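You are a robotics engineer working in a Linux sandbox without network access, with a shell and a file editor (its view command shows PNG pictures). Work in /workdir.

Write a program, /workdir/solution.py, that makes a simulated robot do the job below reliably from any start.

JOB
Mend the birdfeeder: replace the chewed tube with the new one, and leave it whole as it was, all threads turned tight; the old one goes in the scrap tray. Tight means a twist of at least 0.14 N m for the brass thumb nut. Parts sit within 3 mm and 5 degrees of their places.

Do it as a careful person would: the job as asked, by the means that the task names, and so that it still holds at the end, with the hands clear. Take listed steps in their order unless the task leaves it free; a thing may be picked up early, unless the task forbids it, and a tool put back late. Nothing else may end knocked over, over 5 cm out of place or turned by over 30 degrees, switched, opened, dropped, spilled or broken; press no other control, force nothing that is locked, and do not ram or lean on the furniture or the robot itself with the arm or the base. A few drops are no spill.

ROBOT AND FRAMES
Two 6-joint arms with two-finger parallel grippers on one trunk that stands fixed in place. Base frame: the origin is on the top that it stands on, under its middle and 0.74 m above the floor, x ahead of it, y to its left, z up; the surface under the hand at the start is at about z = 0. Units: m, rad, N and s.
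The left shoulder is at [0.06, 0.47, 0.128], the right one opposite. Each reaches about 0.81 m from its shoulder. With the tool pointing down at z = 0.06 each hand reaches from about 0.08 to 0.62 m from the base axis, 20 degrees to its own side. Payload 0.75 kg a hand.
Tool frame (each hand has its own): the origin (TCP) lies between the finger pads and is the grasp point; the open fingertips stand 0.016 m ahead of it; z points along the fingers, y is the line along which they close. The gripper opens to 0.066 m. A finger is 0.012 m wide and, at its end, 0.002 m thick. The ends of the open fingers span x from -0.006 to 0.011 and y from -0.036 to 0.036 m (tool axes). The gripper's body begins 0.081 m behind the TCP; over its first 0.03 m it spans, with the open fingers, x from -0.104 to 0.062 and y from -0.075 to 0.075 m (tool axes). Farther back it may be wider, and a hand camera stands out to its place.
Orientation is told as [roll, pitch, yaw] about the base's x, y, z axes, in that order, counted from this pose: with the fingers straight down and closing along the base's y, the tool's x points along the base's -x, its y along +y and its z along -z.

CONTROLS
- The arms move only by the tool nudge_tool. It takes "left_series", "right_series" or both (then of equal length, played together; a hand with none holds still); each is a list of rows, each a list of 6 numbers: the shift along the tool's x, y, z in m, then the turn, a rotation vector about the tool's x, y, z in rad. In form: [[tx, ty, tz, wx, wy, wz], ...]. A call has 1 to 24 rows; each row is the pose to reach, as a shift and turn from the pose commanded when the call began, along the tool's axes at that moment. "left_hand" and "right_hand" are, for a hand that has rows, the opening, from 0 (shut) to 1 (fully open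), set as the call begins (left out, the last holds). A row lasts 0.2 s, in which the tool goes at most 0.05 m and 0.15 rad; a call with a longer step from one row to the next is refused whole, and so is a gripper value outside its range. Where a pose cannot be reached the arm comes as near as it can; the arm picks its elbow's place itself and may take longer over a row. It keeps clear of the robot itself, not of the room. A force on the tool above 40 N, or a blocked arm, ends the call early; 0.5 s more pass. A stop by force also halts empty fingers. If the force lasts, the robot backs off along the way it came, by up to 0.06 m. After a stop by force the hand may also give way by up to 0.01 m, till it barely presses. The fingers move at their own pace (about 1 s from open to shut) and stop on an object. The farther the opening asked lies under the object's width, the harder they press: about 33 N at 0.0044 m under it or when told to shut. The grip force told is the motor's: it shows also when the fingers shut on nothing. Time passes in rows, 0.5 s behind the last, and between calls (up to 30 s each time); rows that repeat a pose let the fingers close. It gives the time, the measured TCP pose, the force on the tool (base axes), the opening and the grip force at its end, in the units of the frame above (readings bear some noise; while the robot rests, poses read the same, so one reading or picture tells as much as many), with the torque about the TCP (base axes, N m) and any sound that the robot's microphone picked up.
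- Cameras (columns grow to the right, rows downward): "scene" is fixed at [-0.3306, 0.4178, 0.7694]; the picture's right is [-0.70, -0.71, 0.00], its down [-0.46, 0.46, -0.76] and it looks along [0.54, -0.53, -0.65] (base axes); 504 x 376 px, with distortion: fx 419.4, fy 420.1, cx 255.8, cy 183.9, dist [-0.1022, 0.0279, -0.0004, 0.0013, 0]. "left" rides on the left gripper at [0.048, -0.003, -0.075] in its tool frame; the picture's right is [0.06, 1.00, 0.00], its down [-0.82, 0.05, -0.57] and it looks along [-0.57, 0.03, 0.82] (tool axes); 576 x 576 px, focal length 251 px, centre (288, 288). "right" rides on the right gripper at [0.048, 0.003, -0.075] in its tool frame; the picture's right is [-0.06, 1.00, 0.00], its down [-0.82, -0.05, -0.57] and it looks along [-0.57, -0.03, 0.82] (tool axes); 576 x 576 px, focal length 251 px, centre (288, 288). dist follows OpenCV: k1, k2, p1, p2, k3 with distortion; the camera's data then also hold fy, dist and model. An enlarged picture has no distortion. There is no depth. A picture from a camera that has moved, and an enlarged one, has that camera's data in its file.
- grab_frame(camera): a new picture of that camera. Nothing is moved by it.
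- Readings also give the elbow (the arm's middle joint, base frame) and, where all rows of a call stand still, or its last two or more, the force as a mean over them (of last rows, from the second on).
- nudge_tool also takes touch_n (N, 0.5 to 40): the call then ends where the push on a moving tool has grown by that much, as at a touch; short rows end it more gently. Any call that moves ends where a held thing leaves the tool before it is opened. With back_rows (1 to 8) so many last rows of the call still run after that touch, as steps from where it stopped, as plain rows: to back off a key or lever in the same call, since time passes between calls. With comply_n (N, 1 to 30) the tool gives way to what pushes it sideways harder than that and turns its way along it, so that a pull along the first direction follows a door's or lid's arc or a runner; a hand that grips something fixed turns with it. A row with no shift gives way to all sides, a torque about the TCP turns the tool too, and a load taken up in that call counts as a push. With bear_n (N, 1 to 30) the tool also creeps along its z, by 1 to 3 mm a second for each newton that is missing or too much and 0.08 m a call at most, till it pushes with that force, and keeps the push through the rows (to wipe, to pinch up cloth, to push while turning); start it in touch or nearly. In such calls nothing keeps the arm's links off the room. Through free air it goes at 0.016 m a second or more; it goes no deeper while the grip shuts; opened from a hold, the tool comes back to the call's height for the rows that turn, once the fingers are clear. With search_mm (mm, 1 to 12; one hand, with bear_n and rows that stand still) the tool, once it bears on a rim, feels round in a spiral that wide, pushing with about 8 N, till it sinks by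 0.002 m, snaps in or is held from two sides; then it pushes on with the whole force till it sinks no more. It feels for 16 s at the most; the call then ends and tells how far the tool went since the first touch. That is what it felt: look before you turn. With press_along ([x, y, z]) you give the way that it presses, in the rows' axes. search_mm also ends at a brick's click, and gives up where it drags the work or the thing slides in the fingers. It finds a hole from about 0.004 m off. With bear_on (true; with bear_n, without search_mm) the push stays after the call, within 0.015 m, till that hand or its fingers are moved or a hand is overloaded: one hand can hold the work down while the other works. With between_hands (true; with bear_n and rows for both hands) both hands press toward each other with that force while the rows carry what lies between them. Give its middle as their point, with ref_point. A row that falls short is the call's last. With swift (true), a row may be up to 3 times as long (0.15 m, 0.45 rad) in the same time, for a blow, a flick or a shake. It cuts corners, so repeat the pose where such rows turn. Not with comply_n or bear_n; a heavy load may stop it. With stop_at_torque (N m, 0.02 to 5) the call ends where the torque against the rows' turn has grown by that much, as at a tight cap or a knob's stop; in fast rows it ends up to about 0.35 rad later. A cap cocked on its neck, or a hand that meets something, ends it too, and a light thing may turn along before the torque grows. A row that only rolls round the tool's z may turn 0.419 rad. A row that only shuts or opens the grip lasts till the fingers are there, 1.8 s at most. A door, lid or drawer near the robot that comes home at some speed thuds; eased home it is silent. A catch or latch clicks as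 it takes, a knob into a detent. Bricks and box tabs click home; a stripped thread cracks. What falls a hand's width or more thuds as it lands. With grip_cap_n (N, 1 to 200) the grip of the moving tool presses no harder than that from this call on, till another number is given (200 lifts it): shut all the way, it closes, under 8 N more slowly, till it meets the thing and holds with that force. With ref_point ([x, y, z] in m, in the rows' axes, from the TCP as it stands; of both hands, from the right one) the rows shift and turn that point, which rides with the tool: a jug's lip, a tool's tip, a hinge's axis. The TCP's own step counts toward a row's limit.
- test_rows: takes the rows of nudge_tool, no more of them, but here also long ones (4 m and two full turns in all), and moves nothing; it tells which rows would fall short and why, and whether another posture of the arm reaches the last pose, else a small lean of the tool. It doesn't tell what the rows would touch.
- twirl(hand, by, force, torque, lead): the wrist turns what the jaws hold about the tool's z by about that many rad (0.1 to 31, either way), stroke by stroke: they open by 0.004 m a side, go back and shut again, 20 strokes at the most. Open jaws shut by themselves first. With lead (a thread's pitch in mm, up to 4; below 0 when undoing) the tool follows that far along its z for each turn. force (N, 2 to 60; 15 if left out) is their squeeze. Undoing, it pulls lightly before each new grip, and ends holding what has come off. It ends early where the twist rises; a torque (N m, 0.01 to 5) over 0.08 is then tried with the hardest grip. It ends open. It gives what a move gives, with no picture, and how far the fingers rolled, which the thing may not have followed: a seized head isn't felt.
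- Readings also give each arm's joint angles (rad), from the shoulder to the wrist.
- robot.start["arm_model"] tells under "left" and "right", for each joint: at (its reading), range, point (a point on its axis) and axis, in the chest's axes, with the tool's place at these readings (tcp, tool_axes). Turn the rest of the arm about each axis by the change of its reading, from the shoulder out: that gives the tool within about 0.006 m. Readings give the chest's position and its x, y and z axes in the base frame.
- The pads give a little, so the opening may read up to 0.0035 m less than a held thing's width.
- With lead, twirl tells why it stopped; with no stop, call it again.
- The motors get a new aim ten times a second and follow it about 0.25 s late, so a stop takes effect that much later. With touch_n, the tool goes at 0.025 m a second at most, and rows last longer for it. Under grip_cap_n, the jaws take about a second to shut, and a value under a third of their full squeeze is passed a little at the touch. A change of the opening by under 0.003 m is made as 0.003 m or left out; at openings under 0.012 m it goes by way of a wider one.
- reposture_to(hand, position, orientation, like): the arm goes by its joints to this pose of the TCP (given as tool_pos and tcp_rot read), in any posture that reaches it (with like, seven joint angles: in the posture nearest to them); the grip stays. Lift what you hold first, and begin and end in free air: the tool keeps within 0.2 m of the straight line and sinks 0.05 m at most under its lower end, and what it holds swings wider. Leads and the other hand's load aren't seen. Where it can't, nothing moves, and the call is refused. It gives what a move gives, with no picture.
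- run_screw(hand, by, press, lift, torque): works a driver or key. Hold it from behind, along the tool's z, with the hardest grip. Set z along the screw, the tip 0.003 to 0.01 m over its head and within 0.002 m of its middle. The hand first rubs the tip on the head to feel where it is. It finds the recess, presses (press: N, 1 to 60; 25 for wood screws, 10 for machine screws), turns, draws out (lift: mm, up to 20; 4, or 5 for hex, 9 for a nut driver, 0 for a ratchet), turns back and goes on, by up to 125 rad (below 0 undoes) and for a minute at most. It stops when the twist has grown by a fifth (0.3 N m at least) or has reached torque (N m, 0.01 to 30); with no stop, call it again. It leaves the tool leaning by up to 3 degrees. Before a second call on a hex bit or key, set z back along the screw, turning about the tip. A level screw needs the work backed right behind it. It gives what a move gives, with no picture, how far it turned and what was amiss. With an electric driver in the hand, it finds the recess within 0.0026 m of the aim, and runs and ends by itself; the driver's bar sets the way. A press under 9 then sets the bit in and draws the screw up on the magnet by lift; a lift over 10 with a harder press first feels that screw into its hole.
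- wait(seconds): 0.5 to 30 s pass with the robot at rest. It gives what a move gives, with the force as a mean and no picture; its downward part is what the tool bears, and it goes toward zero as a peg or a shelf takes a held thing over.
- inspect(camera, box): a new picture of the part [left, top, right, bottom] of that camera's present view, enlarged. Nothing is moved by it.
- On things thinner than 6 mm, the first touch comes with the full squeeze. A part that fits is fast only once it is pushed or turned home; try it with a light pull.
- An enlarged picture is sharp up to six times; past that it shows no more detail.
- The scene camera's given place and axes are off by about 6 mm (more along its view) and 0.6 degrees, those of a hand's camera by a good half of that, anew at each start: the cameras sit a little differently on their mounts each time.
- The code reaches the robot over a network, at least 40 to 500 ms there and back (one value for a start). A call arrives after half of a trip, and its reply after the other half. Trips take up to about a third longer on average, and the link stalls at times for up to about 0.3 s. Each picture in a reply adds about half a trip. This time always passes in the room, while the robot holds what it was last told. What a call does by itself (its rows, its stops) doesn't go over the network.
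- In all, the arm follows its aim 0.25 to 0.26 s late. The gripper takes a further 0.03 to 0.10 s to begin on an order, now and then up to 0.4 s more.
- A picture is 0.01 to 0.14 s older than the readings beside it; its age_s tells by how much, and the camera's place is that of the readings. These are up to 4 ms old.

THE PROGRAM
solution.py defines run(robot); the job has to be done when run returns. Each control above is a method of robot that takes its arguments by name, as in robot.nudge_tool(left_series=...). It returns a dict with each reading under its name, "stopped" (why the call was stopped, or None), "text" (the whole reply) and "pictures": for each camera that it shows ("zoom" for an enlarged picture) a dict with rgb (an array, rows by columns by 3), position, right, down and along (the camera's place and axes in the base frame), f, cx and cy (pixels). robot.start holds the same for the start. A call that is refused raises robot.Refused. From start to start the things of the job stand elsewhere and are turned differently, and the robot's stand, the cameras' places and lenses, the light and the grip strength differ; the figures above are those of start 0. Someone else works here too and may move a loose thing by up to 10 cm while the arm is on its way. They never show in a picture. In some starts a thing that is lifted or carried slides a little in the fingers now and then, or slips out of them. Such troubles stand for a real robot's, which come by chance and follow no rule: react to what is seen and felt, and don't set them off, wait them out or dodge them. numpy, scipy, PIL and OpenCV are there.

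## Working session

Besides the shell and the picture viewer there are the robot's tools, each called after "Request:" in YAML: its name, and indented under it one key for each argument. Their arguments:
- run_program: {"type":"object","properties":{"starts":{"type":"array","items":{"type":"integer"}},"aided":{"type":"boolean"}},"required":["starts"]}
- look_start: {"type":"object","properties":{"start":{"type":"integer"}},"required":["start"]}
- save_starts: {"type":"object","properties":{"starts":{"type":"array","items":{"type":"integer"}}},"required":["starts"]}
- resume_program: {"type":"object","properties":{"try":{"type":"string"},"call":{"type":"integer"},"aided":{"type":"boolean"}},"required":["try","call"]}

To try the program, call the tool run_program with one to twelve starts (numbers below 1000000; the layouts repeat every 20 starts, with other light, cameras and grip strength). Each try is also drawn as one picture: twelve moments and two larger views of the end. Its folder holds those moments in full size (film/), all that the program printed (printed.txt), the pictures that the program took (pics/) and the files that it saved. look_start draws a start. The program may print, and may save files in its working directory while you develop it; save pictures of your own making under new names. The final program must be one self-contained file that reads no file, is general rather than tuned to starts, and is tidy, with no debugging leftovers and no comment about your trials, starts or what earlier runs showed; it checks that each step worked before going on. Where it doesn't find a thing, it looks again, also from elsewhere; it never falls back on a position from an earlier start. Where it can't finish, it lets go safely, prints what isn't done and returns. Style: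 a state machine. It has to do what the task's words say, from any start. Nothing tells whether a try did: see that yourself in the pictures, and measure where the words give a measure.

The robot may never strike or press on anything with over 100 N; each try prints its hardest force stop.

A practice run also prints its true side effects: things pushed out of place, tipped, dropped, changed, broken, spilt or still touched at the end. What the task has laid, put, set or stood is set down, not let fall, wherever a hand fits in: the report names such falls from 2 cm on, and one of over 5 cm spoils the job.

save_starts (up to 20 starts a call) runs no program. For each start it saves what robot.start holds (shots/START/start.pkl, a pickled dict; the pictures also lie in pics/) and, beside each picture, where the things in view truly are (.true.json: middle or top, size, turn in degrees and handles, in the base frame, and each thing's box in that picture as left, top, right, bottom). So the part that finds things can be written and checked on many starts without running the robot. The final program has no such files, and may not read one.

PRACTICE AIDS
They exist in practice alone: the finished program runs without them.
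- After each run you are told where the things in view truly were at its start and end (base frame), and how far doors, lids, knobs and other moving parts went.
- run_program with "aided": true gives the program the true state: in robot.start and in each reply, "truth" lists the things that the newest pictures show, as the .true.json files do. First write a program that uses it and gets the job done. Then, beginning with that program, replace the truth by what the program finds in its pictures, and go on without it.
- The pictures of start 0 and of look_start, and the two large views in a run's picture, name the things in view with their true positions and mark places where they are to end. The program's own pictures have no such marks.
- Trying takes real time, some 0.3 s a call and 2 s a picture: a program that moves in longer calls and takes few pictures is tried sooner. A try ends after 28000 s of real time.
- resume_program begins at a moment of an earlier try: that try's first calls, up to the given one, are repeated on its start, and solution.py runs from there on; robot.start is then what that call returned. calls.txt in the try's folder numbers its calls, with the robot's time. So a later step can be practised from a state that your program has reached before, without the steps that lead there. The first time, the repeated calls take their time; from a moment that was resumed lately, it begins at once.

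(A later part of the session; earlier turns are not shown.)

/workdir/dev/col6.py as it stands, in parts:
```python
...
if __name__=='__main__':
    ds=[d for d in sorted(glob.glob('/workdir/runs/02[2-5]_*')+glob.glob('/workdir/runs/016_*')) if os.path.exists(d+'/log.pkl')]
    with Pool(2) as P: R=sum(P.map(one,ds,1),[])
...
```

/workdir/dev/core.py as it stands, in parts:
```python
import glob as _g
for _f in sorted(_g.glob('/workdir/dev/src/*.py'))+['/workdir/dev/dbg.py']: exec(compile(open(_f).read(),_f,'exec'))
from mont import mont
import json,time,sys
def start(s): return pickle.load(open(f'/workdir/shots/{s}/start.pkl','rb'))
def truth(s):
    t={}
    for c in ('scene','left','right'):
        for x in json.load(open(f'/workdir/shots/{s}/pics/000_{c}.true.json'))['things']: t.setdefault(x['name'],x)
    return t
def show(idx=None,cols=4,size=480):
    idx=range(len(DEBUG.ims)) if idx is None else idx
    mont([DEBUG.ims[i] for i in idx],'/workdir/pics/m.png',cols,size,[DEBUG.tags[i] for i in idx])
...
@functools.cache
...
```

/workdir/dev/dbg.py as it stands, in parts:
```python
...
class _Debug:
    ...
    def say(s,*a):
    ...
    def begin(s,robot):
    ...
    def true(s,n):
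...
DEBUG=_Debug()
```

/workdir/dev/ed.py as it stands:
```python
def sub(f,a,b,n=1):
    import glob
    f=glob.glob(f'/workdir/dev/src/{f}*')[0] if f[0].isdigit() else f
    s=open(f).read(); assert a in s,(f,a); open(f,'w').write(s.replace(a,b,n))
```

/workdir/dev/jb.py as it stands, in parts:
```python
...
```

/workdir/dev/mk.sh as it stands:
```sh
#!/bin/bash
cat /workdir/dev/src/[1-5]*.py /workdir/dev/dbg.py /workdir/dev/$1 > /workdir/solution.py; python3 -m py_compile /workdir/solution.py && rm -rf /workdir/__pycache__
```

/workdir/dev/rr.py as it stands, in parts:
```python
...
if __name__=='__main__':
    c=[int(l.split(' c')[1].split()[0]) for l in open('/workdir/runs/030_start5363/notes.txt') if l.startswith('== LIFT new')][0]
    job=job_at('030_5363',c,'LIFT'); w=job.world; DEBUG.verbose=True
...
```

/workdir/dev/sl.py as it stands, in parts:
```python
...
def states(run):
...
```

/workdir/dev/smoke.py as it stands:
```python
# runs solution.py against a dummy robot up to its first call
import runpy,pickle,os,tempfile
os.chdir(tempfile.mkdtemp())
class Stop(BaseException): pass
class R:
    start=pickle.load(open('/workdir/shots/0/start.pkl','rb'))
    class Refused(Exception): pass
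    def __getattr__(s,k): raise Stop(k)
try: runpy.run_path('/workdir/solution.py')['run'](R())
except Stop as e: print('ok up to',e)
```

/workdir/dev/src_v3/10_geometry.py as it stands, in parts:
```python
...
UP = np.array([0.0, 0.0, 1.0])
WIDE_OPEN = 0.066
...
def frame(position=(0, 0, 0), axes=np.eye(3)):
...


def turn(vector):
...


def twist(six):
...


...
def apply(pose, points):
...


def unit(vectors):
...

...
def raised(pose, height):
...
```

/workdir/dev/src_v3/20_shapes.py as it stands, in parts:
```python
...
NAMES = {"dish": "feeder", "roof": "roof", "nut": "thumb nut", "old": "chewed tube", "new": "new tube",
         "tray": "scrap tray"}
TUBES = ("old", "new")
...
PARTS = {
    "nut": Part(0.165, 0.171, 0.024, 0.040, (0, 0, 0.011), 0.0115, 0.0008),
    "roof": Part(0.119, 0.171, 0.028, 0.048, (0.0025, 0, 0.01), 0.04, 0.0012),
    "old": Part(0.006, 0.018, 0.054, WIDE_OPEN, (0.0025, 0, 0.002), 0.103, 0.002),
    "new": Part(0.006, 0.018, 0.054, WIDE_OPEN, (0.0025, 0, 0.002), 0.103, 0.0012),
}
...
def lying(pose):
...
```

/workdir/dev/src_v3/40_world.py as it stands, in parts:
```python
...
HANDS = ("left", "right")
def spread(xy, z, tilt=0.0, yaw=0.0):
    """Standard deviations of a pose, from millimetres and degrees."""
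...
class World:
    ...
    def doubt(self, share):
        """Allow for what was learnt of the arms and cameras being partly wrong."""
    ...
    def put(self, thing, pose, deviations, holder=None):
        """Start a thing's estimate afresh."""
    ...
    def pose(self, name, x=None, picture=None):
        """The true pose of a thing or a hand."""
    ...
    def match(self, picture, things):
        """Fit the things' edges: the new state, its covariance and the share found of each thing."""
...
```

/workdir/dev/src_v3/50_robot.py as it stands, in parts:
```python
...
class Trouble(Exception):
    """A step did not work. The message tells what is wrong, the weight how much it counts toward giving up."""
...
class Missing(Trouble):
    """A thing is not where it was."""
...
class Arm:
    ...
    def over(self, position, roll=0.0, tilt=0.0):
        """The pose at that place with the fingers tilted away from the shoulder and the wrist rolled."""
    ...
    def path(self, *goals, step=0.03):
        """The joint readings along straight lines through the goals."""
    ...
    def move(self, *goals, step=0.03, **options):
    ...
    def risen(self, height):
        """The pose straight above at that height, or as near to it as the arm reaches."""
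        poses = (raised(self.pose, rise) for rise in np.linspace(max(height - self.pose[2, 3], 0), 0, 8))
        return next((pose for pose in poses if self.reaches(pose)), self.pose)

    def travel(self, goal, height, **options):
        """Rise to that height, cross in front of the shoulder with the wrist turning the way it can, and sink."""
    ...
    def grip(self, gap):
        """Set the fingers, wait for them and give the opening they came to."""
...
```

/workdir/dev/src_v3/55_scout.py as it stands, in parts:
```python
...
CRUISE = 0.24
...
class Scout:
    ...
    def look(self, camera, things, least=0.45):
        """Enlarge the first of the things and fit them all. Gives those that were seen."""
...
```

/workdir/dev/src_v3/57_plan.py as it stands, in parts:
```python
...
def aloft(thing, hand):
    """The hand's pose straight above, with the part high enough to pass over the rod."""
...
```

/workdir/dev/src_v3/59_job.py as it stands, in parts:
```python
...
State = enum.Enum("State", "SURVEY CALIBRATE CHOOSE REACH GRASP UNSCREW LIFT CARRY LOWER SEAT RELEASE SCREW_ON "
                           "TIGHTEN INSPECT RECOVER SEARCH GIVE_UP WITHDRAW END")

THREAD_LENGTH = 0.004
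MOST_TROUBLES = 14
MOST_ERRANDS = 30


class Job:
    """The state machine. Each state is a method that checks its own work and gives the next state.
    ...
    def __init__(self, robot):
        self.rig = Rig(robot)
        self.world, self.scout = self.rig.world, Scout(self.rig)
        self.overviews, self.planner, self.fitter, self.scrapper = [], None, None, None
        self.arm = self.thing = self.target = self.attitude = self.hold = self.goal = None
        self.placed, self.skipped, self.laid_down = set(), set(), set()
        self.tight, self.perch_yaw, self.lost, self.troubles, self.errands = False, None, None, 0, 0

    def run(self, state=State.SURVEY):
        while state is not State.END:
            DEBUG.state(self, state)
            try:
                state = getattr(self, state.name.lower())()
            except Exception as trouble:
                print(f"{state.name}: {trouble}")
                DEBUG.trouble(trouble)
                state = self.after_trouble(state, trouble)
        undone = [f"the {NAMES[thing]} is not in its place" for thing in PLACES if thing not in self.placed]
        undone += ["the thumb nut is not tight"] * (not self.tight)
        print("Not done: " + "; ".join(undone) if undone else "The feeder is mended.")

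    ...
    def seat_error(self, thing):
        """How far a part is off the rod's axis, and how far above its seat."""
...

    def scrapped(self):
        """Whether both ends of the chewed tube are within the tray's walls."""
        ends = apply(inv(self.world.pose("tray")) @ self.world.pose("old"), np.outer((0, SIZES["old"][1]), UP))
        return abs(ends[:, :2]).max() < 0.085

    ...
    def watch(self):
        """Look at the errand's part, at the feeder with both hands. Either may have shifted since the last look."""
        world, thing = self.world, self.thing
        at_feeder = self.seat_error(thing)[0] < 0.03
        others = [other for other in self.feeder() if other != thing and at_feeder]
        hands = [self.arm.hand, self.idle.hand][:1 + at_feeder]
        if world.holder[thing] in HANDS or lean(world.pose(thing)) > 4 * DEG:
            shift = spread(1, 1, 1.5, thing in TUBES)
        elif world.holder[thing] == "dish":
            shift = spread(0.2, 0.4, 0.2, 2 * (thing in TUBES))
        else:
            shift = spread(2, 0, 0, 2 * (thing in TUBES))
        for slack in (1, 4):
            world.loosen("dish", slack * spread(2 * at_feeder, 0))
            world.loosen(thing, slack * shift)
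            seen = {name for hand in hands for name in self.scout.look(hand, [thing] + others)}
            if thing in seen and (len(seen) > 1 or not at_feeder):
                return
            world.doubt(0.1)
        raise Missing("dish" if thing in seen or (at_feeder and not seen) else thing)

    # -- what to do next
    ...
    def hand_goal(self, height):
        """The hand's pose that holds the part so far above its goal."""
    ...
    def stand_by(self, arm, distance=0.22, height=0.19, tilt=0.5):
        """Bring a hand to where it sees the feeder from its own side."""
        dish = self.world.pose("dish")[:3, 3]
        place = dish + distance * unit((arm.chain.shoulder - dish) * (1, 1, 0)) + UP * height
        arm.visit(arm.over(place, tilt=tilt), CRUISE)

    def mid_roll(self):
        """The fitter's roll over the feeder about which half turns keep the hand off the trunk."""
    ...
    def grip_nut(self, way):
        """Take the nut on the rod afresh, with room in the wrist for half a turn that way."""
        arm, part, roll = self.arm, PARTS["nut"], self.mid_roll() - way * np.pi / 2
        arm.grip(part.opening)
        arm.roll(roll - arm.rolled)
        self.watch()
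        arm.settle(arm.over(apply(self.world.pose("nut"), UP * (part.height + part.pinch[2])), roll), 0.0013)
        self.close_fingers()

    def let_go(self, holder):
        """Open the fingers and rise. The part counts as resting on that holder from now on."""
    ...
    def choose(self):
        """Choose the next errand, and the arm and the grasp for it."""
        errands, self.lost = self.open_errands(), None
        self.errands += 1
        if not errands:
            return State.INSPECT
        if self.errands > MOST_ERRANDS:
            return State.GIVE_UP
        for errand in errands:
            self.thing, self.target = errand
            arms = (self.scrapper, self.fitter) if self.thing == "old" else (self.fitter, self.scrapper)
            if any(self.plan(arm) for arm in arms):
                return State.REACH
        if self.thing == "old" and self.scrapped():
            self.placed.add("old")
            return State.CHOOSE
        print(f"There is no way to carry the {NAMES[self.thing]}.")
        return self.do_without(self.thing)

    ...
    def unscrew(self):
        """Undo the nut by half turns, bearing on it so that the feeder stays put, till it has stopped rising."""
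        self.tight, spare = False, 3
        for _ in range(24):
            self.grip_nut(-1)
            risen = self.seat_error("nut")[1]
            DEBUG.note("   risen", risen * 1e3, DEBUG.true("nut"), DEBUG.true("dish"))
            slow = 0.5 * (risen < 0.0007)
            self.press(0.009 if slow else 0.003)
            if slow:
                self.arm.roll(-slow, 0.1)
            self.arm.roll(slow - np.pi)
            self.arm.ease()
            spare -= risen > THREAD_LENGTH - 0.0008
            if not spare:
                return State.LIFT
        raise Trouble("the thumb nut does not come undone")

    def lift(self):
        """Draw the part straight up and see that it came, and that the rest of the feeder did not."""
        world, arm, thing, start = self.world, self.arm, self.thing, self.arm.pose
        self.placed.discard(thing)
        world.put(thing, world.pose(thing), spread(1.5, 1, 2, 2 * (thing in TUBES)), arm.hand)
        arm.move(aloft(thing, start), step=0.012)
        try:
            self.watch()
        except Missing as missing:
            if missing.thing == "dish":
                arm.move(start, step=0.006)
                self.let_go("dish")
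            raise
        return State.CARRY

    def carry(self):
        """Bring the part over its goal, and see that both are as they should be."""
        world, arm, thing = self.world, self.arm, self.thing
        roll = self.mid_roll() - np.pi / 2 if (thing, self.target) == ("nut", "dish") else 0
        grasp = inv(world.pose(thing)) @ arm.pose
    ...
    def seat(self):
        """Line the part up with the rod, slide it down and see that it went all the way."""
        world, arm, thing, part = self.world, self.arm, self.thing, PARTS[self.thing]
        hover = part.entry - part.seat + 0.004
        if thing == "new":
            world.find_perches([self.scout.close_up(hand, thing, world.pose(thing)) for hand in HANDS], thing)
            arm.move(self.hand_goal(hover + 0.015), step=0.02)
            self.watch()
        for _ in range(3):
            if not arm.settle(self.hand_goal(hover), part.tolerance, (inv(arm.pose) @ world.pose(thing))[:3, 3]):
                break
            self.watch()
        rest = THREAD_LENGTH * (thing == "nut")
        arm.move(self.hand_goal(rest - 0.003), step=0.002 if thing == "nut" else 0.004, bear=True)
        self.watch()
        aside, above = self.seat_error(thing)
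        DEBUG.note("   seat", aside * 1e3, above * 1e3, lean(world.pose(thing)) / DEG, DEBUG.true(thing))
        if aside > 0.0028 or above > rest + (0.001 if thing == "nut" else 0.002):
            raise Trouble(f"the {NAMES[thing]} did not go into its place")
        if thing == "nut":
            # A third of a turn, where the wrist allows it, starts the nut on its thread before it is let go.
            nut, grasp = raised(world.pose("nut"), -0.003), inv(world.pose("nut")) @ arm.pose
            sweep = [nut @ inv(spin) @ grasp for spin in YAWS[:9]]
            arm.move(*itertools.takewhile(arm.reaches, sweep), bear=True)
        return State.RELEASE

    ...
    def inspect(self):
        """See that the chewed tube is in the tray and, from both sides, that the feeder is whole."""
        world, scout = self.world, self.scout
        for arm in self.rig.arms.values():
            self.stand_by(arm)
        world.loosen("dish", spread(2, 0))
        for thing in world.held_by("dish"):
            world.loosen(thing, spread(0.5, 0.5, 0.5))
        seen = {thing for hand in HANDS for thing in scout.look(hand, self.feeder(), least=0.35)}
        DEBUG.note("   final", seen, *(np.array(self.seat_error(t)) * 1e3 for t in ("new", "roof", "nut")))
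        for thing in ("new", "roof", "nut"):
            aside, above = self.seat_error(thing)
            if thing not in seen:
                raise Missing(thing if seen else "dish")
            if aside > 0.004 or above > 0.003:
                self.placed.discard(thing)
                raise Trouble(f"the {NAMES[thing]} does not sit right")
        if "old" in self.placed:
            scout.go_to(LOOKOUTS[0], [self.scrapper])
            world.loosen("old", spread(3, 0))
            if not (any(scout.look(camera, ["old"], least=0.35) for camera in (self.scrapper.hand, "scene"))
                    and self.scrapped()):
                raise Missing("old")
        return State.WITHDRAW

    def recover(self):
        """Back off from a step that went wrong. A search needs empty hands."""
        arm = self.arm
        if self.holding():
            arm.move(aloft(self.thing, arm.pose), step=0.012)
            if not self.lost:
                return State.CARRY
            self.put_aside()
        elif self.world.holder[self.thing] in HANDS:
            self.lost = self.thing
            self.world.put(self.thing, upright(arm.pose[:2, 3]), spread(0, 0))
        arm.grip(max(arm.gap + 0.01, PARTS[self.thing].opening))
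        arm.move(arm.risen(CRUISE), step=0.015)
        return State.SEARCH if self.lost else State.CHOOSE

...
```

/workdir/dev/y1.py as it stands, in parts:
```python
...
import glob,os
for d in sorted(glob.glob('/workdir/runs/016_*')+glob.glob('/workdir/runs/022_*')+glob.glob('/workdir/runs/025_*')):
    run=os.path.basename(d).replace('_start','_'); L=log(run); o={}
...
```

View /workdir/pics/m.png

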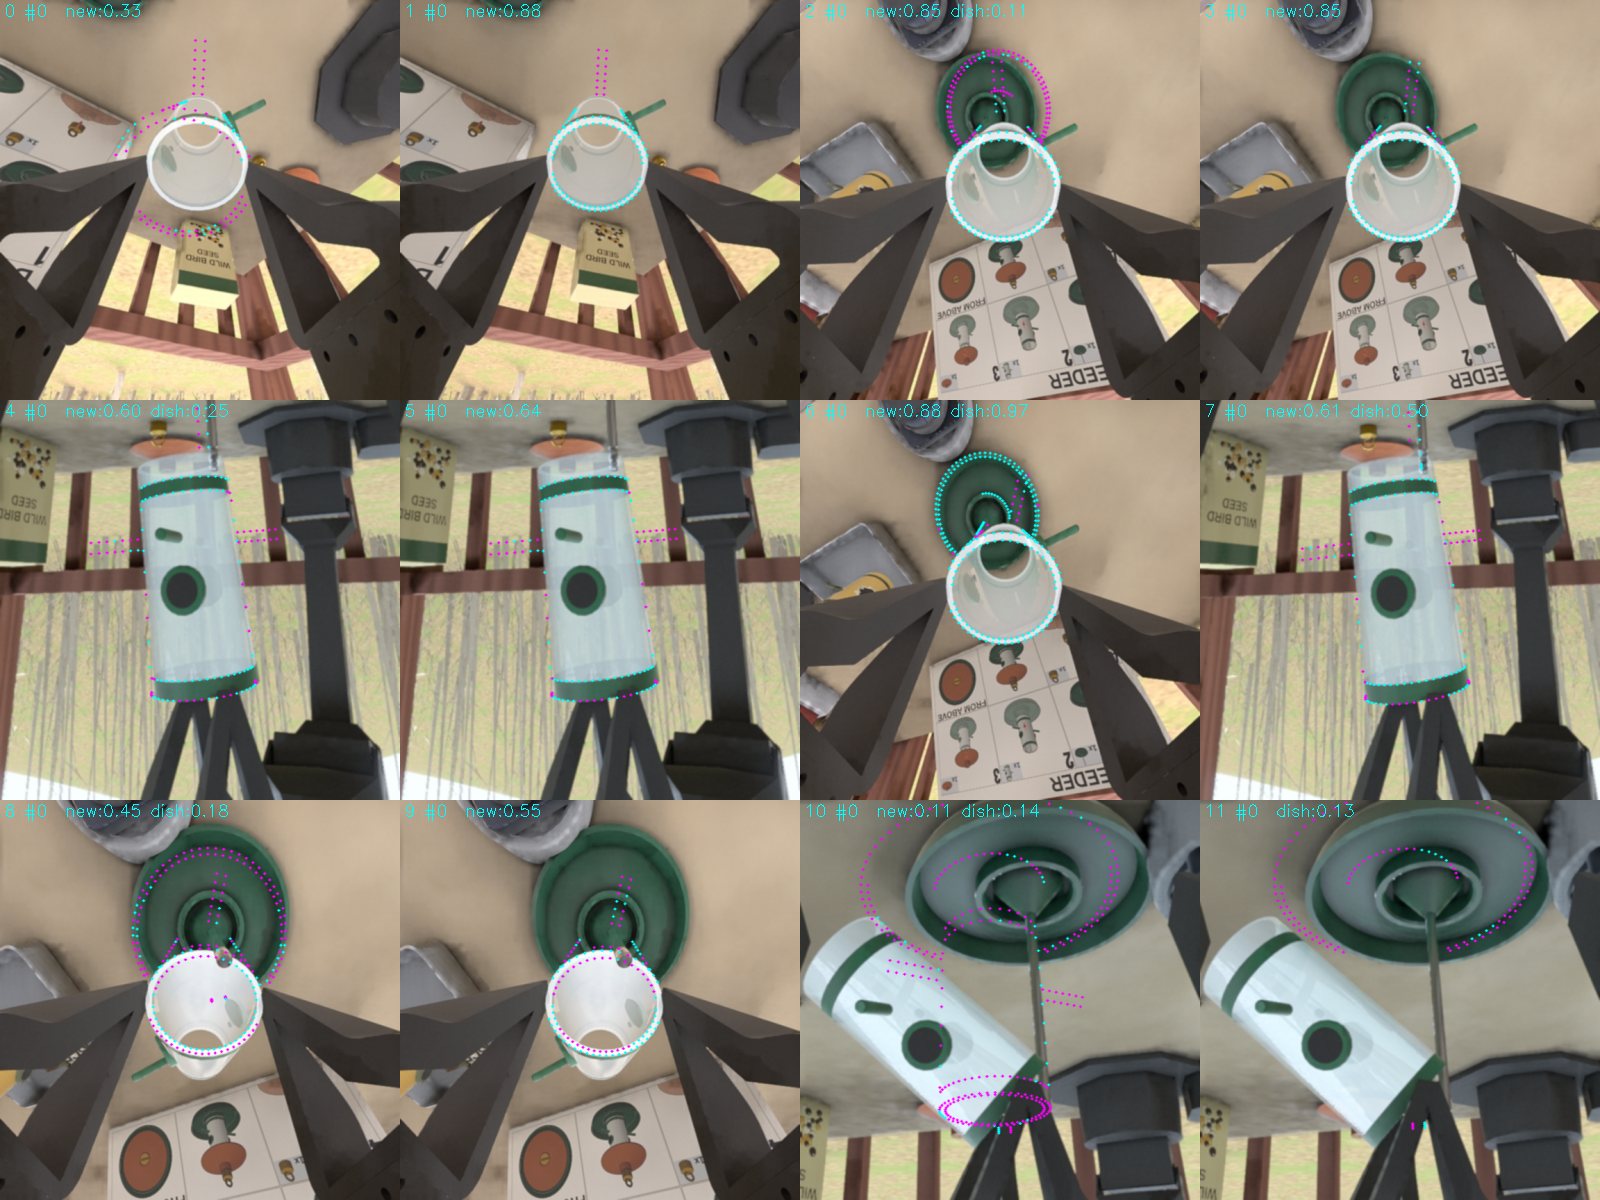

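```bash
cd /workdir/dev; cat > st1.py <<'E'
from jb import *
import glob,os,re
S=collections.defaultdict(list); ds=sorted(glob.glob('/workdir/runs/02[2-5]_*')+glob.glob('/workdir/runs/016_*')+glob.glob('/workdir/runs/030_*')); SL=collections.defaultdict(list)
for d in ds:
    run=os.path.basename(d).replace('_start','_'); sts=states(d)
    for s in sts:
        th=s['job'].get('thing'); h=s['world']['holder'].get(th)
        if h in HANDS and s['state'] in('CARRY','SEAT','LOWER','RELEASE'):
            G=s['world']['base'][th]@twist(s['world']['x'][s['world']['block'][th]])
            SL[th,s['state']].append((norm(apply(G,UP*PARTS[th].height)-PARTS[th].pinch)*1e3,run))
    last={}
    for l in open(d+'/notes.txt'):
        m=re.match(r'\s+match (\w+) \d+ #(\d+) (\w+) (\w+) (.*)',l)
        if m and m[3] in('LIFT','CARRY','SEAT','LOWER'):
            sh=dict(x.split(':') for x in m[5].split()); c=int(m[2]); arm=[s for s in sts if s['call']<c][-1]['job']['arm']
            if m[4] in sh: last[c]=((m[4],m[3],'own' if m[1]==arm else 'idle'),(float(sh[m[4]]),run,c))
    for k,v in last.values(): S[k].append(v)
for k in sorted(S): print(k,len(S[k]),np.percentile([v[0] for v in S[k]],[2,10,50]).round(2),sorted(S[k])[:2])
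for k in sorted(SL): print(k,len(SL[k]),np.percentile([v[0] for v in SL[k]],[50,90]).round(1),[(round(a),r) for a,r in sorted(SL[k])[-4:]])
E
python3 st1.py; tail -12 ../runs/029_start5565/calls.txt; cat res.py | head -30
```

```text
('new', 'CARRY', 'idle') 52 [0.69 0.75 0.82] [(0.56, '030_5565', 222), (0.69, '022_103', 340)]
('new', 'CARRY', 'own') 58 [0.52 0.9  0.97] [(0.44, '025_100', 278), (0.49, '025_100', 279)]
('new', 'LIFT', 'own') 63 [0.78 0.94 0.97] [(0.54, '025_100', 276), (0.78, '022_110', 256)]
('new', 'LOWER', 'idle') 35 [0.66 0.7  0.78] [(0.63, '016_18', 214), (0.68, '016_23', 216)]
('new', 'LOWER', 'own') 40 [0.5  0.91 0.95] [(0.45, '025_100', 281), (0.52, '025_100', 282)]
('new', 'SEAT', 'idle') 131 [0.67 0.7  0.77] [(0.6, '023_205', 230), (0.65, '022_101', 216)]
('new', 'SEAT', 'own') 131 [0.88 0.91 0.94] [(0.8, '022_103', 349), (0.83, '022_103', 346)]
('nut', 'CARRY', 'idle') 53 [0.67 0.69 0.72] [(0.28, '023_200', 272), (0.67, '025_108', 328)]
('nut', 'CARRY', 'own') 111 [0.61 0.64 0.74] [(0.59, '024_217', 144), (0.61, '016_18', 143)]
('nut', 'LIFT', 'idle') 57 [0.72 0.73 0.76] [(0.7, '024_210', 143), (0.72, '022_108', 144)]
('nut', 'LIFT', 'own') 123 [0.57 0.62 0.76] [(0.51, '022_119', 315), (0.55, '025_108', 324)]
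('nut', 'LOWER', 'idle') 26 [0.68 0.68 0.7 ] [(0.68, '016_13', 269), (0.68, '016_17', 271)]
('nut', 'LOWER', 'own') 83 [0.56 0.61 0.69] [(0.54, '025_124', 252), (0.56, '024_217', 146)]
('nut', 'SEAT', 'idle') 105 [0.67 0.68 0.7 ] [(0.66, '024_210', 301), (0.66, '024_215', 281)]
('nut', 'SEAT', 'own') 105 [0.54 0.62 0.71] [(0.51, '022_103', 399), (0.54, '022_103', 402)]
('old', 'CARRY', 'own') 51 [0.71 0.89 0.96] [(0.64, '025_121', 281), (0.71, '025_110', 231)]
('old', 'LIFT', 'idle') 55 [0.76 0.8  0.88] [(0.75, '023_200', 193), (0.76, '024_217', 188)]
('old', 'LIFT', 'own') 61 [0.6  0.88 0.93] [(0.43, '025_121', 278), (0.57, '025_121', 279)]
('old', 'LOWER', 'own') 51 [0.7  0.88 0.96] [(0.57, '025_121', 285), (0.7, '025_100', 227)]
('roof', 'CARRY', 'idle') 51 [0.71 0.75 0.79] [(0.71, '023_202', 255), (0.71, '030_5363', 249)]
('roof', 'CARRY', 'own') 102 [0.95 0.97 1.  ] [(0.87, '023_201', 172), (0.94, '024_217', 167)]
('roof', 'LIFT', 'idle') 56 [0.73 0.77 0.8 ] [(0.73, '016_16', 163), (0.73, '023_201', 170)]
('roof', 'LIFT', 'own') 110 [0.96 0.97 1.  ] [(0.95, '024_211', 251), (0.96, '023_208', 238)]
('roof', 'LOWER', 'idle') 24 [0.72 0.74 0.8 ] [(0.72, '016_14', 245), (0.73, '016_31', 241)]
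('roof', 'LOWER', 'own') 74 [0.97 0.99 1.  ] [(0.96, '016_12', 161), (0.97, '016_39', 160)]
('roof', 'SEAT', 'idle') 95 [0.69 0.74 0.78] [(0.65, '030_5363', 256), (0.69, '023_202', 258)]
('roof', 'SEAT', 'own') 95 [0.97 0.99 1.  ] [(0.97, '024_211', 259), (0.97, '024_214', 257)]
('new', 'CARRY') 64 [0.9 1.6] [(2, '025_103'), (3, '025_103'), (3, '025_100'), (3, '023_204')]
('new', 'LOWER') 16 [0.8 1.3] [(1, '016_23'), (1, '016_18'), (1, '016_13'), (3, '025_100')]
('new', 'RELEASE') 56 [1.1 2.8] [(4, '022_110'), (6, '024_216'), (6, '016_14'), (7, '023_204')]
('new', 'SEAT') 41 [1.1 2.3] [(3, '025_103'), (4, '022_110'), (5, '024_216'), (7, '023_204')]
('nut', 'CARRY') 125 [1.  1.8] [(3, '023_203'), (3, '022_110'), (3, '030_5363'), (3, '022_108')]
('nut', 'LOWER') 69 [1.2 1.8] [(2, '030_5363'), (2, '016_23'), (3, '022_104'), (3, '023_202')]
('nut', 'RELEASE') 97 [1.2 2.2] [(3, '023_202'), (3, '016_17'), (4, '022_110'), (6, '023_200')]
('nut', 'SEAT') 42 [0.8 1.9] [(2, '022_103'), (2, '022_110'), (3, '022_110'), (4, '023_200')]
('old', 'CARRY') 60 [2.3 3.5] [(4, '024_216'), (4, '030_5363'), (4, '023_203'), (4, '023_209')]
('old', 'LOWER') 51 [2.2 3.6] [(4, '024_216'), (4, '023_203'), (4, '023_209'), (10, '030_5363')]
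('old', 'RELEASE') 51 [2.2 3.6] [(4, '024_216'), (4, '023_203'), (4, '023_209'), (10, '030_5363')]
('roof', 'CARRY') 110 [0.7 1.3] [(2, '024_216'), (2, '024_218'), (2, '025_131'), (3, '024_213')]
('roof', 'LOWER') 62 [0.8 1.7] [(2, '024_213'), (3, '025_100'), (3, '016_18'), (7, '016_17')]
('roof', 'RELEASE') 101 [0.8 2.9] [(5, '024_216'), (6, '016_39'), (7, '016_17'), (8, '024_215')]
('roof', 'SEAT') 40 [0.8 1.5] [(3, '030_5565'), (3, '025_110'), (5, '024_213'), (7, '024_215')]
439 766.2 s nudge_tool
440 766.9 s nudge_tool
441 768.1 s nudge_tool
442 770.3 s nudge_tool
443 775.3 s nudge_tool
444 777.6 s nudge_tool
445 777.7 s inspect
446 778.0 s inspect
447 782.1 s nudge_tool
448 782.2 s inspect
449 787.2 s nudge_tool
450 791.2 s nudge_tool
# res.py 016_23 STATE nth script : build solution.py for a resume at that state
import sys,base64,zlib,subprocess
from core import *
from sl import states
run,state,nth,script=sys.argv[1:5]
s=[s for s in states('/workdir/runs/'+run.replace('_','_start')) if s['state']==state][int(nth)]
n=int(run.split('_')[1])
import os
st=start(n if os.path.exists(f'/workdir/shots/{n}') else n%20); st.pop('text',None)
for p in st['pictures'].values(): p['rgb']=np.zeros_like(p['rgb'])
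blob=base64.b64encode(zlib.compress(pickle.dumps((st,s))))
open('_res.py','w').write(f'''
import base64,zlib
_ST,_S=pickle.loads(zlib.decompress(base64.b64decode({blob!r})))
def resumed(robot):
    DEBUG.begin(robot)
    class R:
        start=_ST
        def __getattr__(s,k): return getattr(robot,k)
    job=Job(R()); vars(job.world).update(_S['world']); job.rig.call('wait',seconds=.5)
    for a in job.rig.arms.values(): a.aim=a.at_ease()
    for k,v in _S['job'].items(): setattr(job,k,job.rig.arms.get(v) if k in('arm','fitter','scrapper') else v)
    t=Table.__new__(Table); t.cells=grid(t.PITCH,.8); t.room=_S['room'].astype(float); job.planner=Planner(job.world,t)
    if 'clutter' in _S: job.planner.clutter=_S['clutter'].astype(float)
    return job
'''+open(script).read())
subprocess.run(['./mk.sh','_res.py']); print('resume at call',s['call'])
```

```bash
cd /workdir/dev; cat > /tmp/e.py <<'E'
from ed import sub
sub('59','''"TIGHTEN INSPECT RECOVER''','''"TIGHTEN INSPECT RESTORE RECOVER''')
sub('59','''THREAD_LENGTH = 0.004
''','''THREAD_LENGTH = 0.004
MOST_SLIDE = 0.011
MOST_DRIFT = 0.035
''')
sub('59','''        self.overviews, self.planner, self.fitter, self.scrapper = [], None, None, None
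''','''        self.overviews, self.planner, self.fitter, self.scrapper, self.home = [], None, None, None, None
''')
sub('59','''        undone += ["the thumb nut is not tight"] * (not self.tight)
''','''        undone += ["the thumb nut is not tight"] * (not self.tight) + ["the feeder has been shifted"] * self.shifted()
''')
sub('59','''    def scrapped(self):''','''    def slide(self):
        """How far the held part has slid in the fingers."""
        part = PARTS[self.thing]
        return norm(apply(self.world.pose(self.thing), UP * part.height) - apply(self.arm.pose, part.pinch))

    def shifted(self):
        """Whether the feeder has left the place where the work on it began."""
        return self.home is not None and bool(norm(self.world.pose("dish")[:3, 3] - self.home) > MOST_DRIFT)

    def scrapped(self):''')
sub('59','''        """Look at the errand's part, at the feeder with both hands. Either may have shifted since the last look."""
''','''        """Look at the errand's part, at the feeder with both hands. Either may have shifted since the last look.

        A held tube has to show in all views, because from above it looks much the same when it has swung.
        """
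''')
sub('59','''        if world.holder[thing] in HANDS or lean''','''        enough = all if thing in TUBES and world.holder[thing] in HANDS else any
        if world.holder[thing] in HANDS or lean''')
sub('59','''            seen = {name for hand in hands for name in self.scout.look(hand, [thing] + others)}
            if thing in seen and (len(seen) > 1 or not at_feeder):
                return
            world.doubt(0.1)
        raise Missing("dish" if thing in seen or (at_feeder and not seen) else thing)
''','''            views = [self.scout.look(hand, [thing] + others) for hand in hands]
            seen, shown = set().union(*views), enough(thing in view for view in views)
            if shown and (len(seen) > 1 or not at_feeder):
                return
            world.doubt(0.1)
        raise Missing("dish" if shown or (at_feeder and not seen) else thing)

    def check_line(self):
        if self.seat_error(self.thing)[0] > 0.014:
            raise Trouble(f"the {NAMES[self.thing]} is out of line with the rod")
''')
sub('59','''        place = dish + distance * unit((arm.chain.shoulder - dish) * (1, 1, 0)) + UP * height
''','''        way = (arm.chain.shoulder - dish) * (1, 1, 0)
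        place = dish + min(distance, norm(way) - 0.18) * unit(way) + UP * height
''')
sub('59','''        if not errands:
            return State.INSPECT
        if self.errands > MOST_ERRANDS:
            return State.GIVE_UP
''','''        if self.errands > MOST_ERRANDS:
            return State.GIVE_UP
        if not errands:
            return State.INSPECT
''')
sub('59','''            self.grip_nut(-1)
''','''            self.grip_nut(-1)
            if self.home is None:
                self.home = self.world.pose("dish")[:3, 3]
''')
sub('59','''        """Draw the part straight up and see that it came, and that the rest of the feeder did not."""
        world, arm, thing, start = self.world, self.arm, self.thing, self.arm.pose
        self.placed.discard(thing)
        world.put(thing, world.pose(thing), spread''','''        """Draw the part straight up and see that it came, and that the rest of the feeder did not.

        A tube that has slid down in the fingers would catch the rod, so it is put back to be taken anew.
        """
        world, arm, thing, start = self.world, self.arm, self.thing, self.arm.pose
        holder, place = world.holder[thing], world.pose(thing)
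        self.placed.discard(thing)
        world.put(thing, place, spread''')
sub('59','''                self.let_go("dish")
            raise
        return State.CARRY
''','''                self.let_go("dish")
            raise
        if thing in TUBES and not lying(place) and self.slide() > MOST_SLIDE:
            arm.move(place @ inv(world.pose(thing)) @ arm.pose, step=0.006, bear=True)
            self.let_go(holder)
            raise Trouble(f"the {NAMES[thing]} has slid too far in the fingers")
        return State.CARRY
''')
sub('59','''        """Line the part up with the rod, slide it down and see that it went all the way."""
''','''        """Line the part up with the rod, slide it down and see that it went all the way.

        A part that has slid far in the fingers goes to the table first, to be taken anew.
        """
''')
sub('59','''        if thing == "new":
            world.find_perches''','''        if self.slide() > MOST_SLIDE:
            self.target = None
            raise Trouble(f"the {NAMES[thing]} has slid too far in the fingers")
        if thing == "new":
            self.check_line()
            world.find_perches''')
sub('59','''            arm.move(self.hand_goal(hover + 0.015), step=0.02)
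            self.watch()
''','''            arm.move(self.hand_goal(hover + 0.015), step=0.02)
            self.watch()
            self.check_line()
''')
sub('59','''                break
            self.watch()
        rest =''','''                break
            self.watch()
            self.check_line()
        rest =''')
sub('59','''                raise Missing("old")
        return State.WITHDRAW
''','''                raise Missing("old")
        return State.RESTORE if self.shifted() else State.WITHDRAW

    def restore(self):
        """Carry the whole feeder by its nut back to where it stood. The next inspection sees that it got there."""
        world, arm, dish = self.world, self.fitter, self.world.pose("dish")
        self.arm, self.thing = arm, "nut"
        self.stand_by(self.idle)
        arm.travel(arm.over(apply(world.pose("nut"), UP * 0.06), self.mid_roll()), CRUISE)
        self.grip_nut(0)
        way = frame(self.home - dish[:3, 3])
        goal = way @ arm.pose
        arm.move(raised(arm.pose, 0.015), raised(goal, 0.015), goal, step=0.005)
        world.put("dish", way @ dish, spread(3, 0.2))
        self.let_go("dish")
        return State.CHOOSE
''')
sub('59','''            arm.move(aloft(self.thing, arm.pose), step=0.012)
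            if not self.lost:''','''            arm.move(arm.risen(aloft(self.thing, arm.pose)[2, 3] + 0.025), step=0.012)
            if not self.lost:''')
sub('50','''np.linspace(max(height - self.pose[2, 3], 0), 0, 8))''','''np.arange(height - self.pose[2, 3], 0, -0.005))''')
E
PYTHONPATH=. python3 /tmp/e.py; cat e11.py; cat > /workdir/solution.py <<'E'
def run(robot):
    for c in ("left", "right"):
        print([(t["name"], t.get("yaw")) for t in robot.grab_frame(camera=c)["truth"] if t["name"] in ("new tube", "feeder dish")])
E
```

```text
def run(robot):
    DEBUG.begin(robot); job=Job(robot); w=job.world; rig=job.rig
    rnd=np.random.default_rng(int(robot.start['pictures']['scene']['rgb'].sum())%100000)
    todo=[k for k,p in ((('nut',None),.35),(('roof',None),.3),(('old','tray'),.5),(('new','dish'),.45),(('roof','dish'),.3),(('nut','dish'),.35)) if rnd.random()<p][:2] or [('nut','dish')]
    moved=[('nut','roof')[int(rnd.random()<.4)]]*(rnd.random()<.6)
    carry0,release0,parking0=Job.carry,Job.release,Planner.parking; shift={}
    def parking(s,arm,t):
        p=parking0(s,arm,t)
        if t in moved:
            if t not in shift:
                c=s.table.cells; d=norm(c-p,axis=1); ok=(d>.06)&(d<.1)&(s.table.room>SIZES[t][0]+.005)&(s.clearance(c,t)>SIZES[t][0]+.01)&(norm(c[:,:2]-arm.chain.shoulder[:2],axis=1)>.165)
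                shift[t]=c[ok][rnd.integers(ok.sum())]-p if ok.any() else np.zeros(3)
            p=p+shift[t]
        return p
    def release(s):
        r=release0(s); t=s.thing
        if t in moved and s.target is None:
            moved.remove(t); w.base[t]=frame(-shift[t])@w.base[t]; DEBUG.say('MOVED',DEBUG.true(t))
        return r
    def carry(s):
        a,t=job.arm,job.thing
        if (t,job.target) not in todo: return carry0(s)
        todo.remove((t,job.target))
        _,goal=job.planner.placing(a,t,inv(w.pose(t))@a.pose,job.goals(job.attitude)); job.goal=inv(w.pose(job.target))@goal
        over=aloft(t,job.hand_goal(0)); sh=rnd.uniform(0,.8); p0=a.pose
        a.move(between(p0,over,sh))
        try: a.move(frame(unit(over[:3,3]-p0[:3,3])*.04)@a.pose,gap=WIDE_OPEN,step=.015)
        except Trouble: pass
        rig.call('wait',seconds=4); rig.picture('scene'); rig.picture(a.hand)
        DEBUG.say(f'DROP {job.target} {sh:.2f}',DEBUG.true(t))
        raise Trouble('left the tool')
    Job.carry,Job.release,Planner.parking=carry,release,parking
    job.run()
```

Request:
resume_program:
  try: "029_start5565"
  call: 446
  aided: true

```text
start 5565: the program ran to its end; ended at 778 s after 2 calls; force stops 0; side effects: none; picture: runs/031_start5565/film.png
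truly, at the start (base frame, m): new tube middle [0.212, 0.237, 0.06], turned 24.0 degrees; feeder roof middle [0.15, 0.03, 0.142], turned -90.0 degrees; brass thumb nut middle [0.15, 0.03, 0.184], turned -90.0 degrees; chewed tube middle [0.15, 0.03, 0.066], turned -90.0 degrees; scrap top [0.15, -0.24, 0.004], turned -90.0 degrees; feeder leaflet middle [0.464, -0.065, 0.133], turned -78.0 degrees; feeder dish middle [0.15, 0.03, 0.086], turned -90.0 degrees; scrap tray middle [0.15, -0.24, 0.02], turned -90.0 degrees; bird seed carton middle [0.53, 0.4, 0.095], turned -78.0 degrees
truly, at the end (base frame, m): new tube middle [0.151, 0.024, 0.066], turned 81.0 degrees; feeder roof middle [0.151, 0.023, 0.142], turned -90.0 degrees; brass thumb nut middle [0.151, 0.024, 0.184], turned 145.0 degrees; chewed tube middle [0.153, -0.239, 0.064], turned -105.0 degrees; scrap top [0.15, -0.24, 0.004], turned -90.0 degrees; scrap tray middle [0.15, -0.24, 0.02], turned -90.0 degrees; feeder dish middle [0.151, 0.024, 0.086], turned -97.0 degrees; feeder leaflet middle [0.464, -0.065, 0.133], turned -78.0 degrees
[('new tube', 81.0), ('feeder dish', -97.0)]
[('new tube', 81.0), ('feeder dish', -97.0)]
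```

```bash
cd /workdir/dev; cat > e12.py <<'E'

def run(robot):
    DEBUG.begin(robot); job=Job(robot); w=job.world; rig=job.rig
    rnd=np.random.default_rng(int(robot.start['pictures']['scene']['rgb'].sum())%100000)
    todo={'old':['lift'],'new':['lift','travel'][int(rnd.random()<.5):]}
    lift0,inspect0=Job.lift,Job.inspect; homes=[]
    def lift(s):
        global MOST_SLIDE
        a,t=s.arm,s.thing
        if not todo.get(t): return lift0(s)
        mode=todo[t].pop(0); d=rnd.uniform(.013,.026) if mode=='lift' else rnd.uniform(.02,.026); G=inv(a.pose)@w.pose(t)
        def move(*g,**k):
            del a.move; a.grip(WIDE_OPEN); a.move(raised(a.pose,d),step=.005); a.grip(0); a.move(*g,**k)
        a.move=move; keep=MOST_SLIDE; DEBUG.say('SLIDE',t,mode,d)
        if mode=='travel': MOST_SLIDE=1
        try: r=lift0(s)
        finally: MOST_SLIDE=keep
        if mode=='travel': w.put(t,a.pose@G,spread(.5,.5,.5,1),a.hand)
        return r
    def inspect(s):
        if not homes:
            DEBUG.say('AT INSPECT',DEBUG.true('dish'),DEBUG.true('new'))
            homes.append(s.home); s.home=s.home+turn(UP*rnd.uniform(-.5,.5))@(0,.075*s.fitter.side,0)
        else: s.home=homes[0]; DEBUG.say('AFTER RESTORE',DEBUG.true('dish'),DEBUG.true('nut'))
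        return inspect0(s)
    Job.lift,Job.inspect=lift,inspect
    job.run()
E
./mk.sh e12.py; python3 smoke.py | tail -1
```

```text
ok up to nudge_tool
```

Request:
run_program:
  starts: [603,604,601,619]
  aided: true

```text
start 603: the program ran to its end; ended at 959 s after 526 calls; force stops 0; side effects: none; picture: runs/032_start603/film.png
truly, at the start (base frame, m): new tube middle [0.252, 0.225, 0.06], turned 147.0 degrees; feeder roof middle [0.15, 0.03, 0.142], turned -90.0 degrees; brass thumb nut middle [0.15, 0.03, 0.184], turned -90.0 degrees; chewed tube middle [0.15, 0.03, 0.066], turned -90.0 degrees; scrap top [0.15, -0.24, 0.004], turned -90.0 degrees; feeder leaflet middle [0.454, -0.069, 0.133], turned -87.0 degrees; feeder dish middle [0.15, 0.03, 0.086], turned -90.0 degrees; scrap tray middle [0.15, -0.24, 0.02], turned -90.0 degrees; bird seed carton middle [0.53, 0.4, 0.095], turned -78.0 degrees
truly, at the end (base frame, m): new tube middle [0.15, 0.028, 0.066], turned 85.0 degrees; feeder roof middle [0.149, 0.028, 0.142], turned -103.0 degrees; brass thumb nut middle [0.149, 0.027, 0.184], turned 145.0 degrees; chewed tube middle [0.151, -0.239, 0.064], turned -105.0 degrees; scrap top [0.15, -0.24, 0.004], turned -90.0 degrees; bird seed carton middle [0.53, 0.4, 0.095], turned -78.0 degrees; scrap tray middle [0.15, -0.24, 0.02], turned -90.0 degrees
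SLIDE old lift 0.022
LIFT: the chewed tube is not where it was
SLIDE new lift 0.024
LIFT: the new tube has slid too far in the fingers
SLIDE new travel 0.024
LIFT: the new tube is not where it was
   twists [0.17, 0.21, 0.28, 0.34]
The thumb nut took a twist of 0.28 N m.
AT INSPECT dish:[152, 32, 86] y-95.0 t0 new:[152, 33, 66] y85.0 t0
AFTER RESTORE dish:[182, 95, 86] y-95.0 t0 nut:[182, 95, 184] y145.0 t0
AFTER RESTORE dish:[149, 27, 86] y-95.0 t0 nut:[149, 27, 184] y145.0 t0
The feeder is mended.

start 604: the program ran to its end; ended at 940 s after 512 calls; force stops 0; side effects: none; picture: runs/032_start604/film.png
truly, at the start (base frame, m): new tube middle [0.107, -0.271, 0.06], turned 69.0 degrees; feeder roof middle [0.15, -0.03, 0.142], turned 90.0 degrees; brass thumb nut middle [0.15, -0.03, 0.184], turned 90.0 degrees; chewed tube middle [0.15, -0.03, 0.066], turned 90.0 degrees; scrap top [0.15, 0.24, 0.004], turned 90.0 degrees; feeder dish middle [0.15, -0.03, 0.086], turned 90.0 degrees; scrap tray middle [0.15, 0.24, 0.02], turned 90.0 degrees
truly, at the end (base frame, m): new tube middle [0.155, -0.03, 0.066], turned 88.0 degrees; feeder roof middle [0.154, -0.03, 0.142], turned 96.0 degrees; brass thumb nut middle [0.154, -0.03, 0.184], turned -80.0 degrees; chewed tube middle [0.152, 0.239, 0.064], turned 120.0 degrees; scrap tray middle [0.15, 0.24, 0.02], turned 90.0 degrees
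SLIDE old lift 0.021
LIFT: the chewed tube is not where it was
SLIDE new travel 0.026
CARRY: the new tube is not where it was
   twists [0.16, 0.1, 0.12, 0.21, 0.23, 0.27, 0.36]
The thumb nut took a twist of 0.27 N m.
AT INSPECT dish:[157, -11, 86] y87.0 t0 new:[157, -10, 66] y88.0 t0
AFTER RESTORE dish:[164, -105, 86] y87.0 t0 nut:[164, -105, 184] y-80.0 t0
AFTER RESTORE dish:[154, -30, 86] y87.0 t0 nut:[154, -30, 184] y-80.0 t0
The feeder is mended.

start 601: the program ran to its end; ended at 1031 s after 525 calls; force stops 0; side effects: none; picture: runs/032_start601/film.png
truly, at the start (base frame, m): new tube middle [0.239, 0.269, 0.06], turned 43.0 degrees; feeder roof middle [0.15, 0.08, 0.142], turned -90.0 degrees; brass thumb nut middle [0.15, 0.08, 0.184], turned -90.0 degrees; chewed tube middle [0.15, 0.08, 0.066], turned -90.0 degrees; scrap top [0.15, -0.19, 0.004], turned -90.0 degrees; feeder leaflet middle [0.441, 0.068, 0.133], turned -94.0 degrees; bird seed carton middle [0.53, 0.45, 0.095], turned -78.0 degrees; feeder dish middle [0.15, 0.08, 0.086], turned -90.0 degrees; scrap tray middle [0.15, -0.19, 0.02], turned -90.0 degrees
truly, at the end (base frame, m): new tube middle [0.154, 0.08, 0.066], turned 91.0 degrees; feeder roof middle [0.154, 0.08, 0.142], turned -97.0 degrees; brass thumb nut middle [0.154, 0.08, 0.184], turned 138.0 degrees; chewed tube middle [0.149, -0.188, 0.064], turned -89.0 degrees; scrap top [0.15, -0.19, 0.004], turned -90.0 degrees; bird seed carton middle [0.53, 0.45, 0.095], turned -78.0 degrees; scrap tray middle [0.15, -0.19, 0.02], turned -90.0 degrees
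SLIDE old lift 0.015
LIFT: the chewed tube is not where it was
SLIDE new lift 0.019
LIFT: the new tube is not where it was
SLIDE new travel 0.024
SEAT: the new tube has slid too far in the fingers
   twists [0.15, 0.2, 0.24, 0.31, 0.38]
The thumb nut took a twist of 0.31 N m.
AT INSPECT dish:[157, 54, 86] y-89.0 t0 new:[157, 54, 66] y91.0 t0
AFTER RESTORE dish:[124, 148, 86] y-89.0 t0 nut:[124, 148, 184] y138.0 t0
AFTER RESTORE dish:[154, 80, 86] y-89.0 t0 nut:[154, 80, 184] y138.0 t0
The feeder is mended.

start 619: the program ran to its end; ended at 968 s after 537 calls; force stops 0; side effects: none; picture: runs/032_start619/film.png
truly, at the start (base frame, m): new tube middle [0.274, -0.235, 0.06], turned 134.0 degrees; feeder roof middle [0.15, -0.03, 0.142], turned 90.0 degrees; brass thumb nut middle [0.15, -0.03, 0.184], turned 90.0 degrees; chewed tube middle [0.15, -0.03, 0.066], turned 90.0 degrees; scrap top [0.15, 0.24, 0.004], turned 90.0 degrees; feeder dish middle [0.15, -0.03, 0.086], turned 90.0 degrees; scrap tray middle [0.15, 0.24, 0.02], turned 90.0 degrees
truly, at the end (base frame, m): new tube middle [0.141, -0.032, 0.066], turned 110.0 degrees; feeder roof middle [0.141, -0.033, 0.142], turned 113.0 degrees; brass thumb nut middle [0.142, -0.032, 0.184], turned 12.0 degrees; chewed tube middle [0.149, 0.24, 0.064], turned 104.0 degrees; scrap top [0.15, 0.24, 0.004], turned 90.0 degrees; scrap tray middle [0.15, 0.24, 0.02], turned 90.0 degrees
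CARRY: the right hand was stopped: stopped in row 17 (right hand): the held thing left the tool; the commanded pose is now the measured one
SLIDE old lift 0.023
LIFT: the chewed tube is not where it was
SLIDE new travel 0.022
CARRY: the new tube is not where it was
   twists [0.14, 0.2, 0.24, 0.29, 0.32]
The thumb nut took a twist of 0.29 N m.
AT INSPECT dish:[139, -1, 86] y88.0 t0 new:[139, 0, 66] y89.0 t0
AFTER RESTORE dish:[148, -107, 86] y88.0 t0 nut:[148, -107, 184] y-57.0 t0
AFTER RESTORE dish:[142, -32, 86] y109.0 t0 nut:[142, -32, 184] y12.0 t0
The feeder is mended.
```

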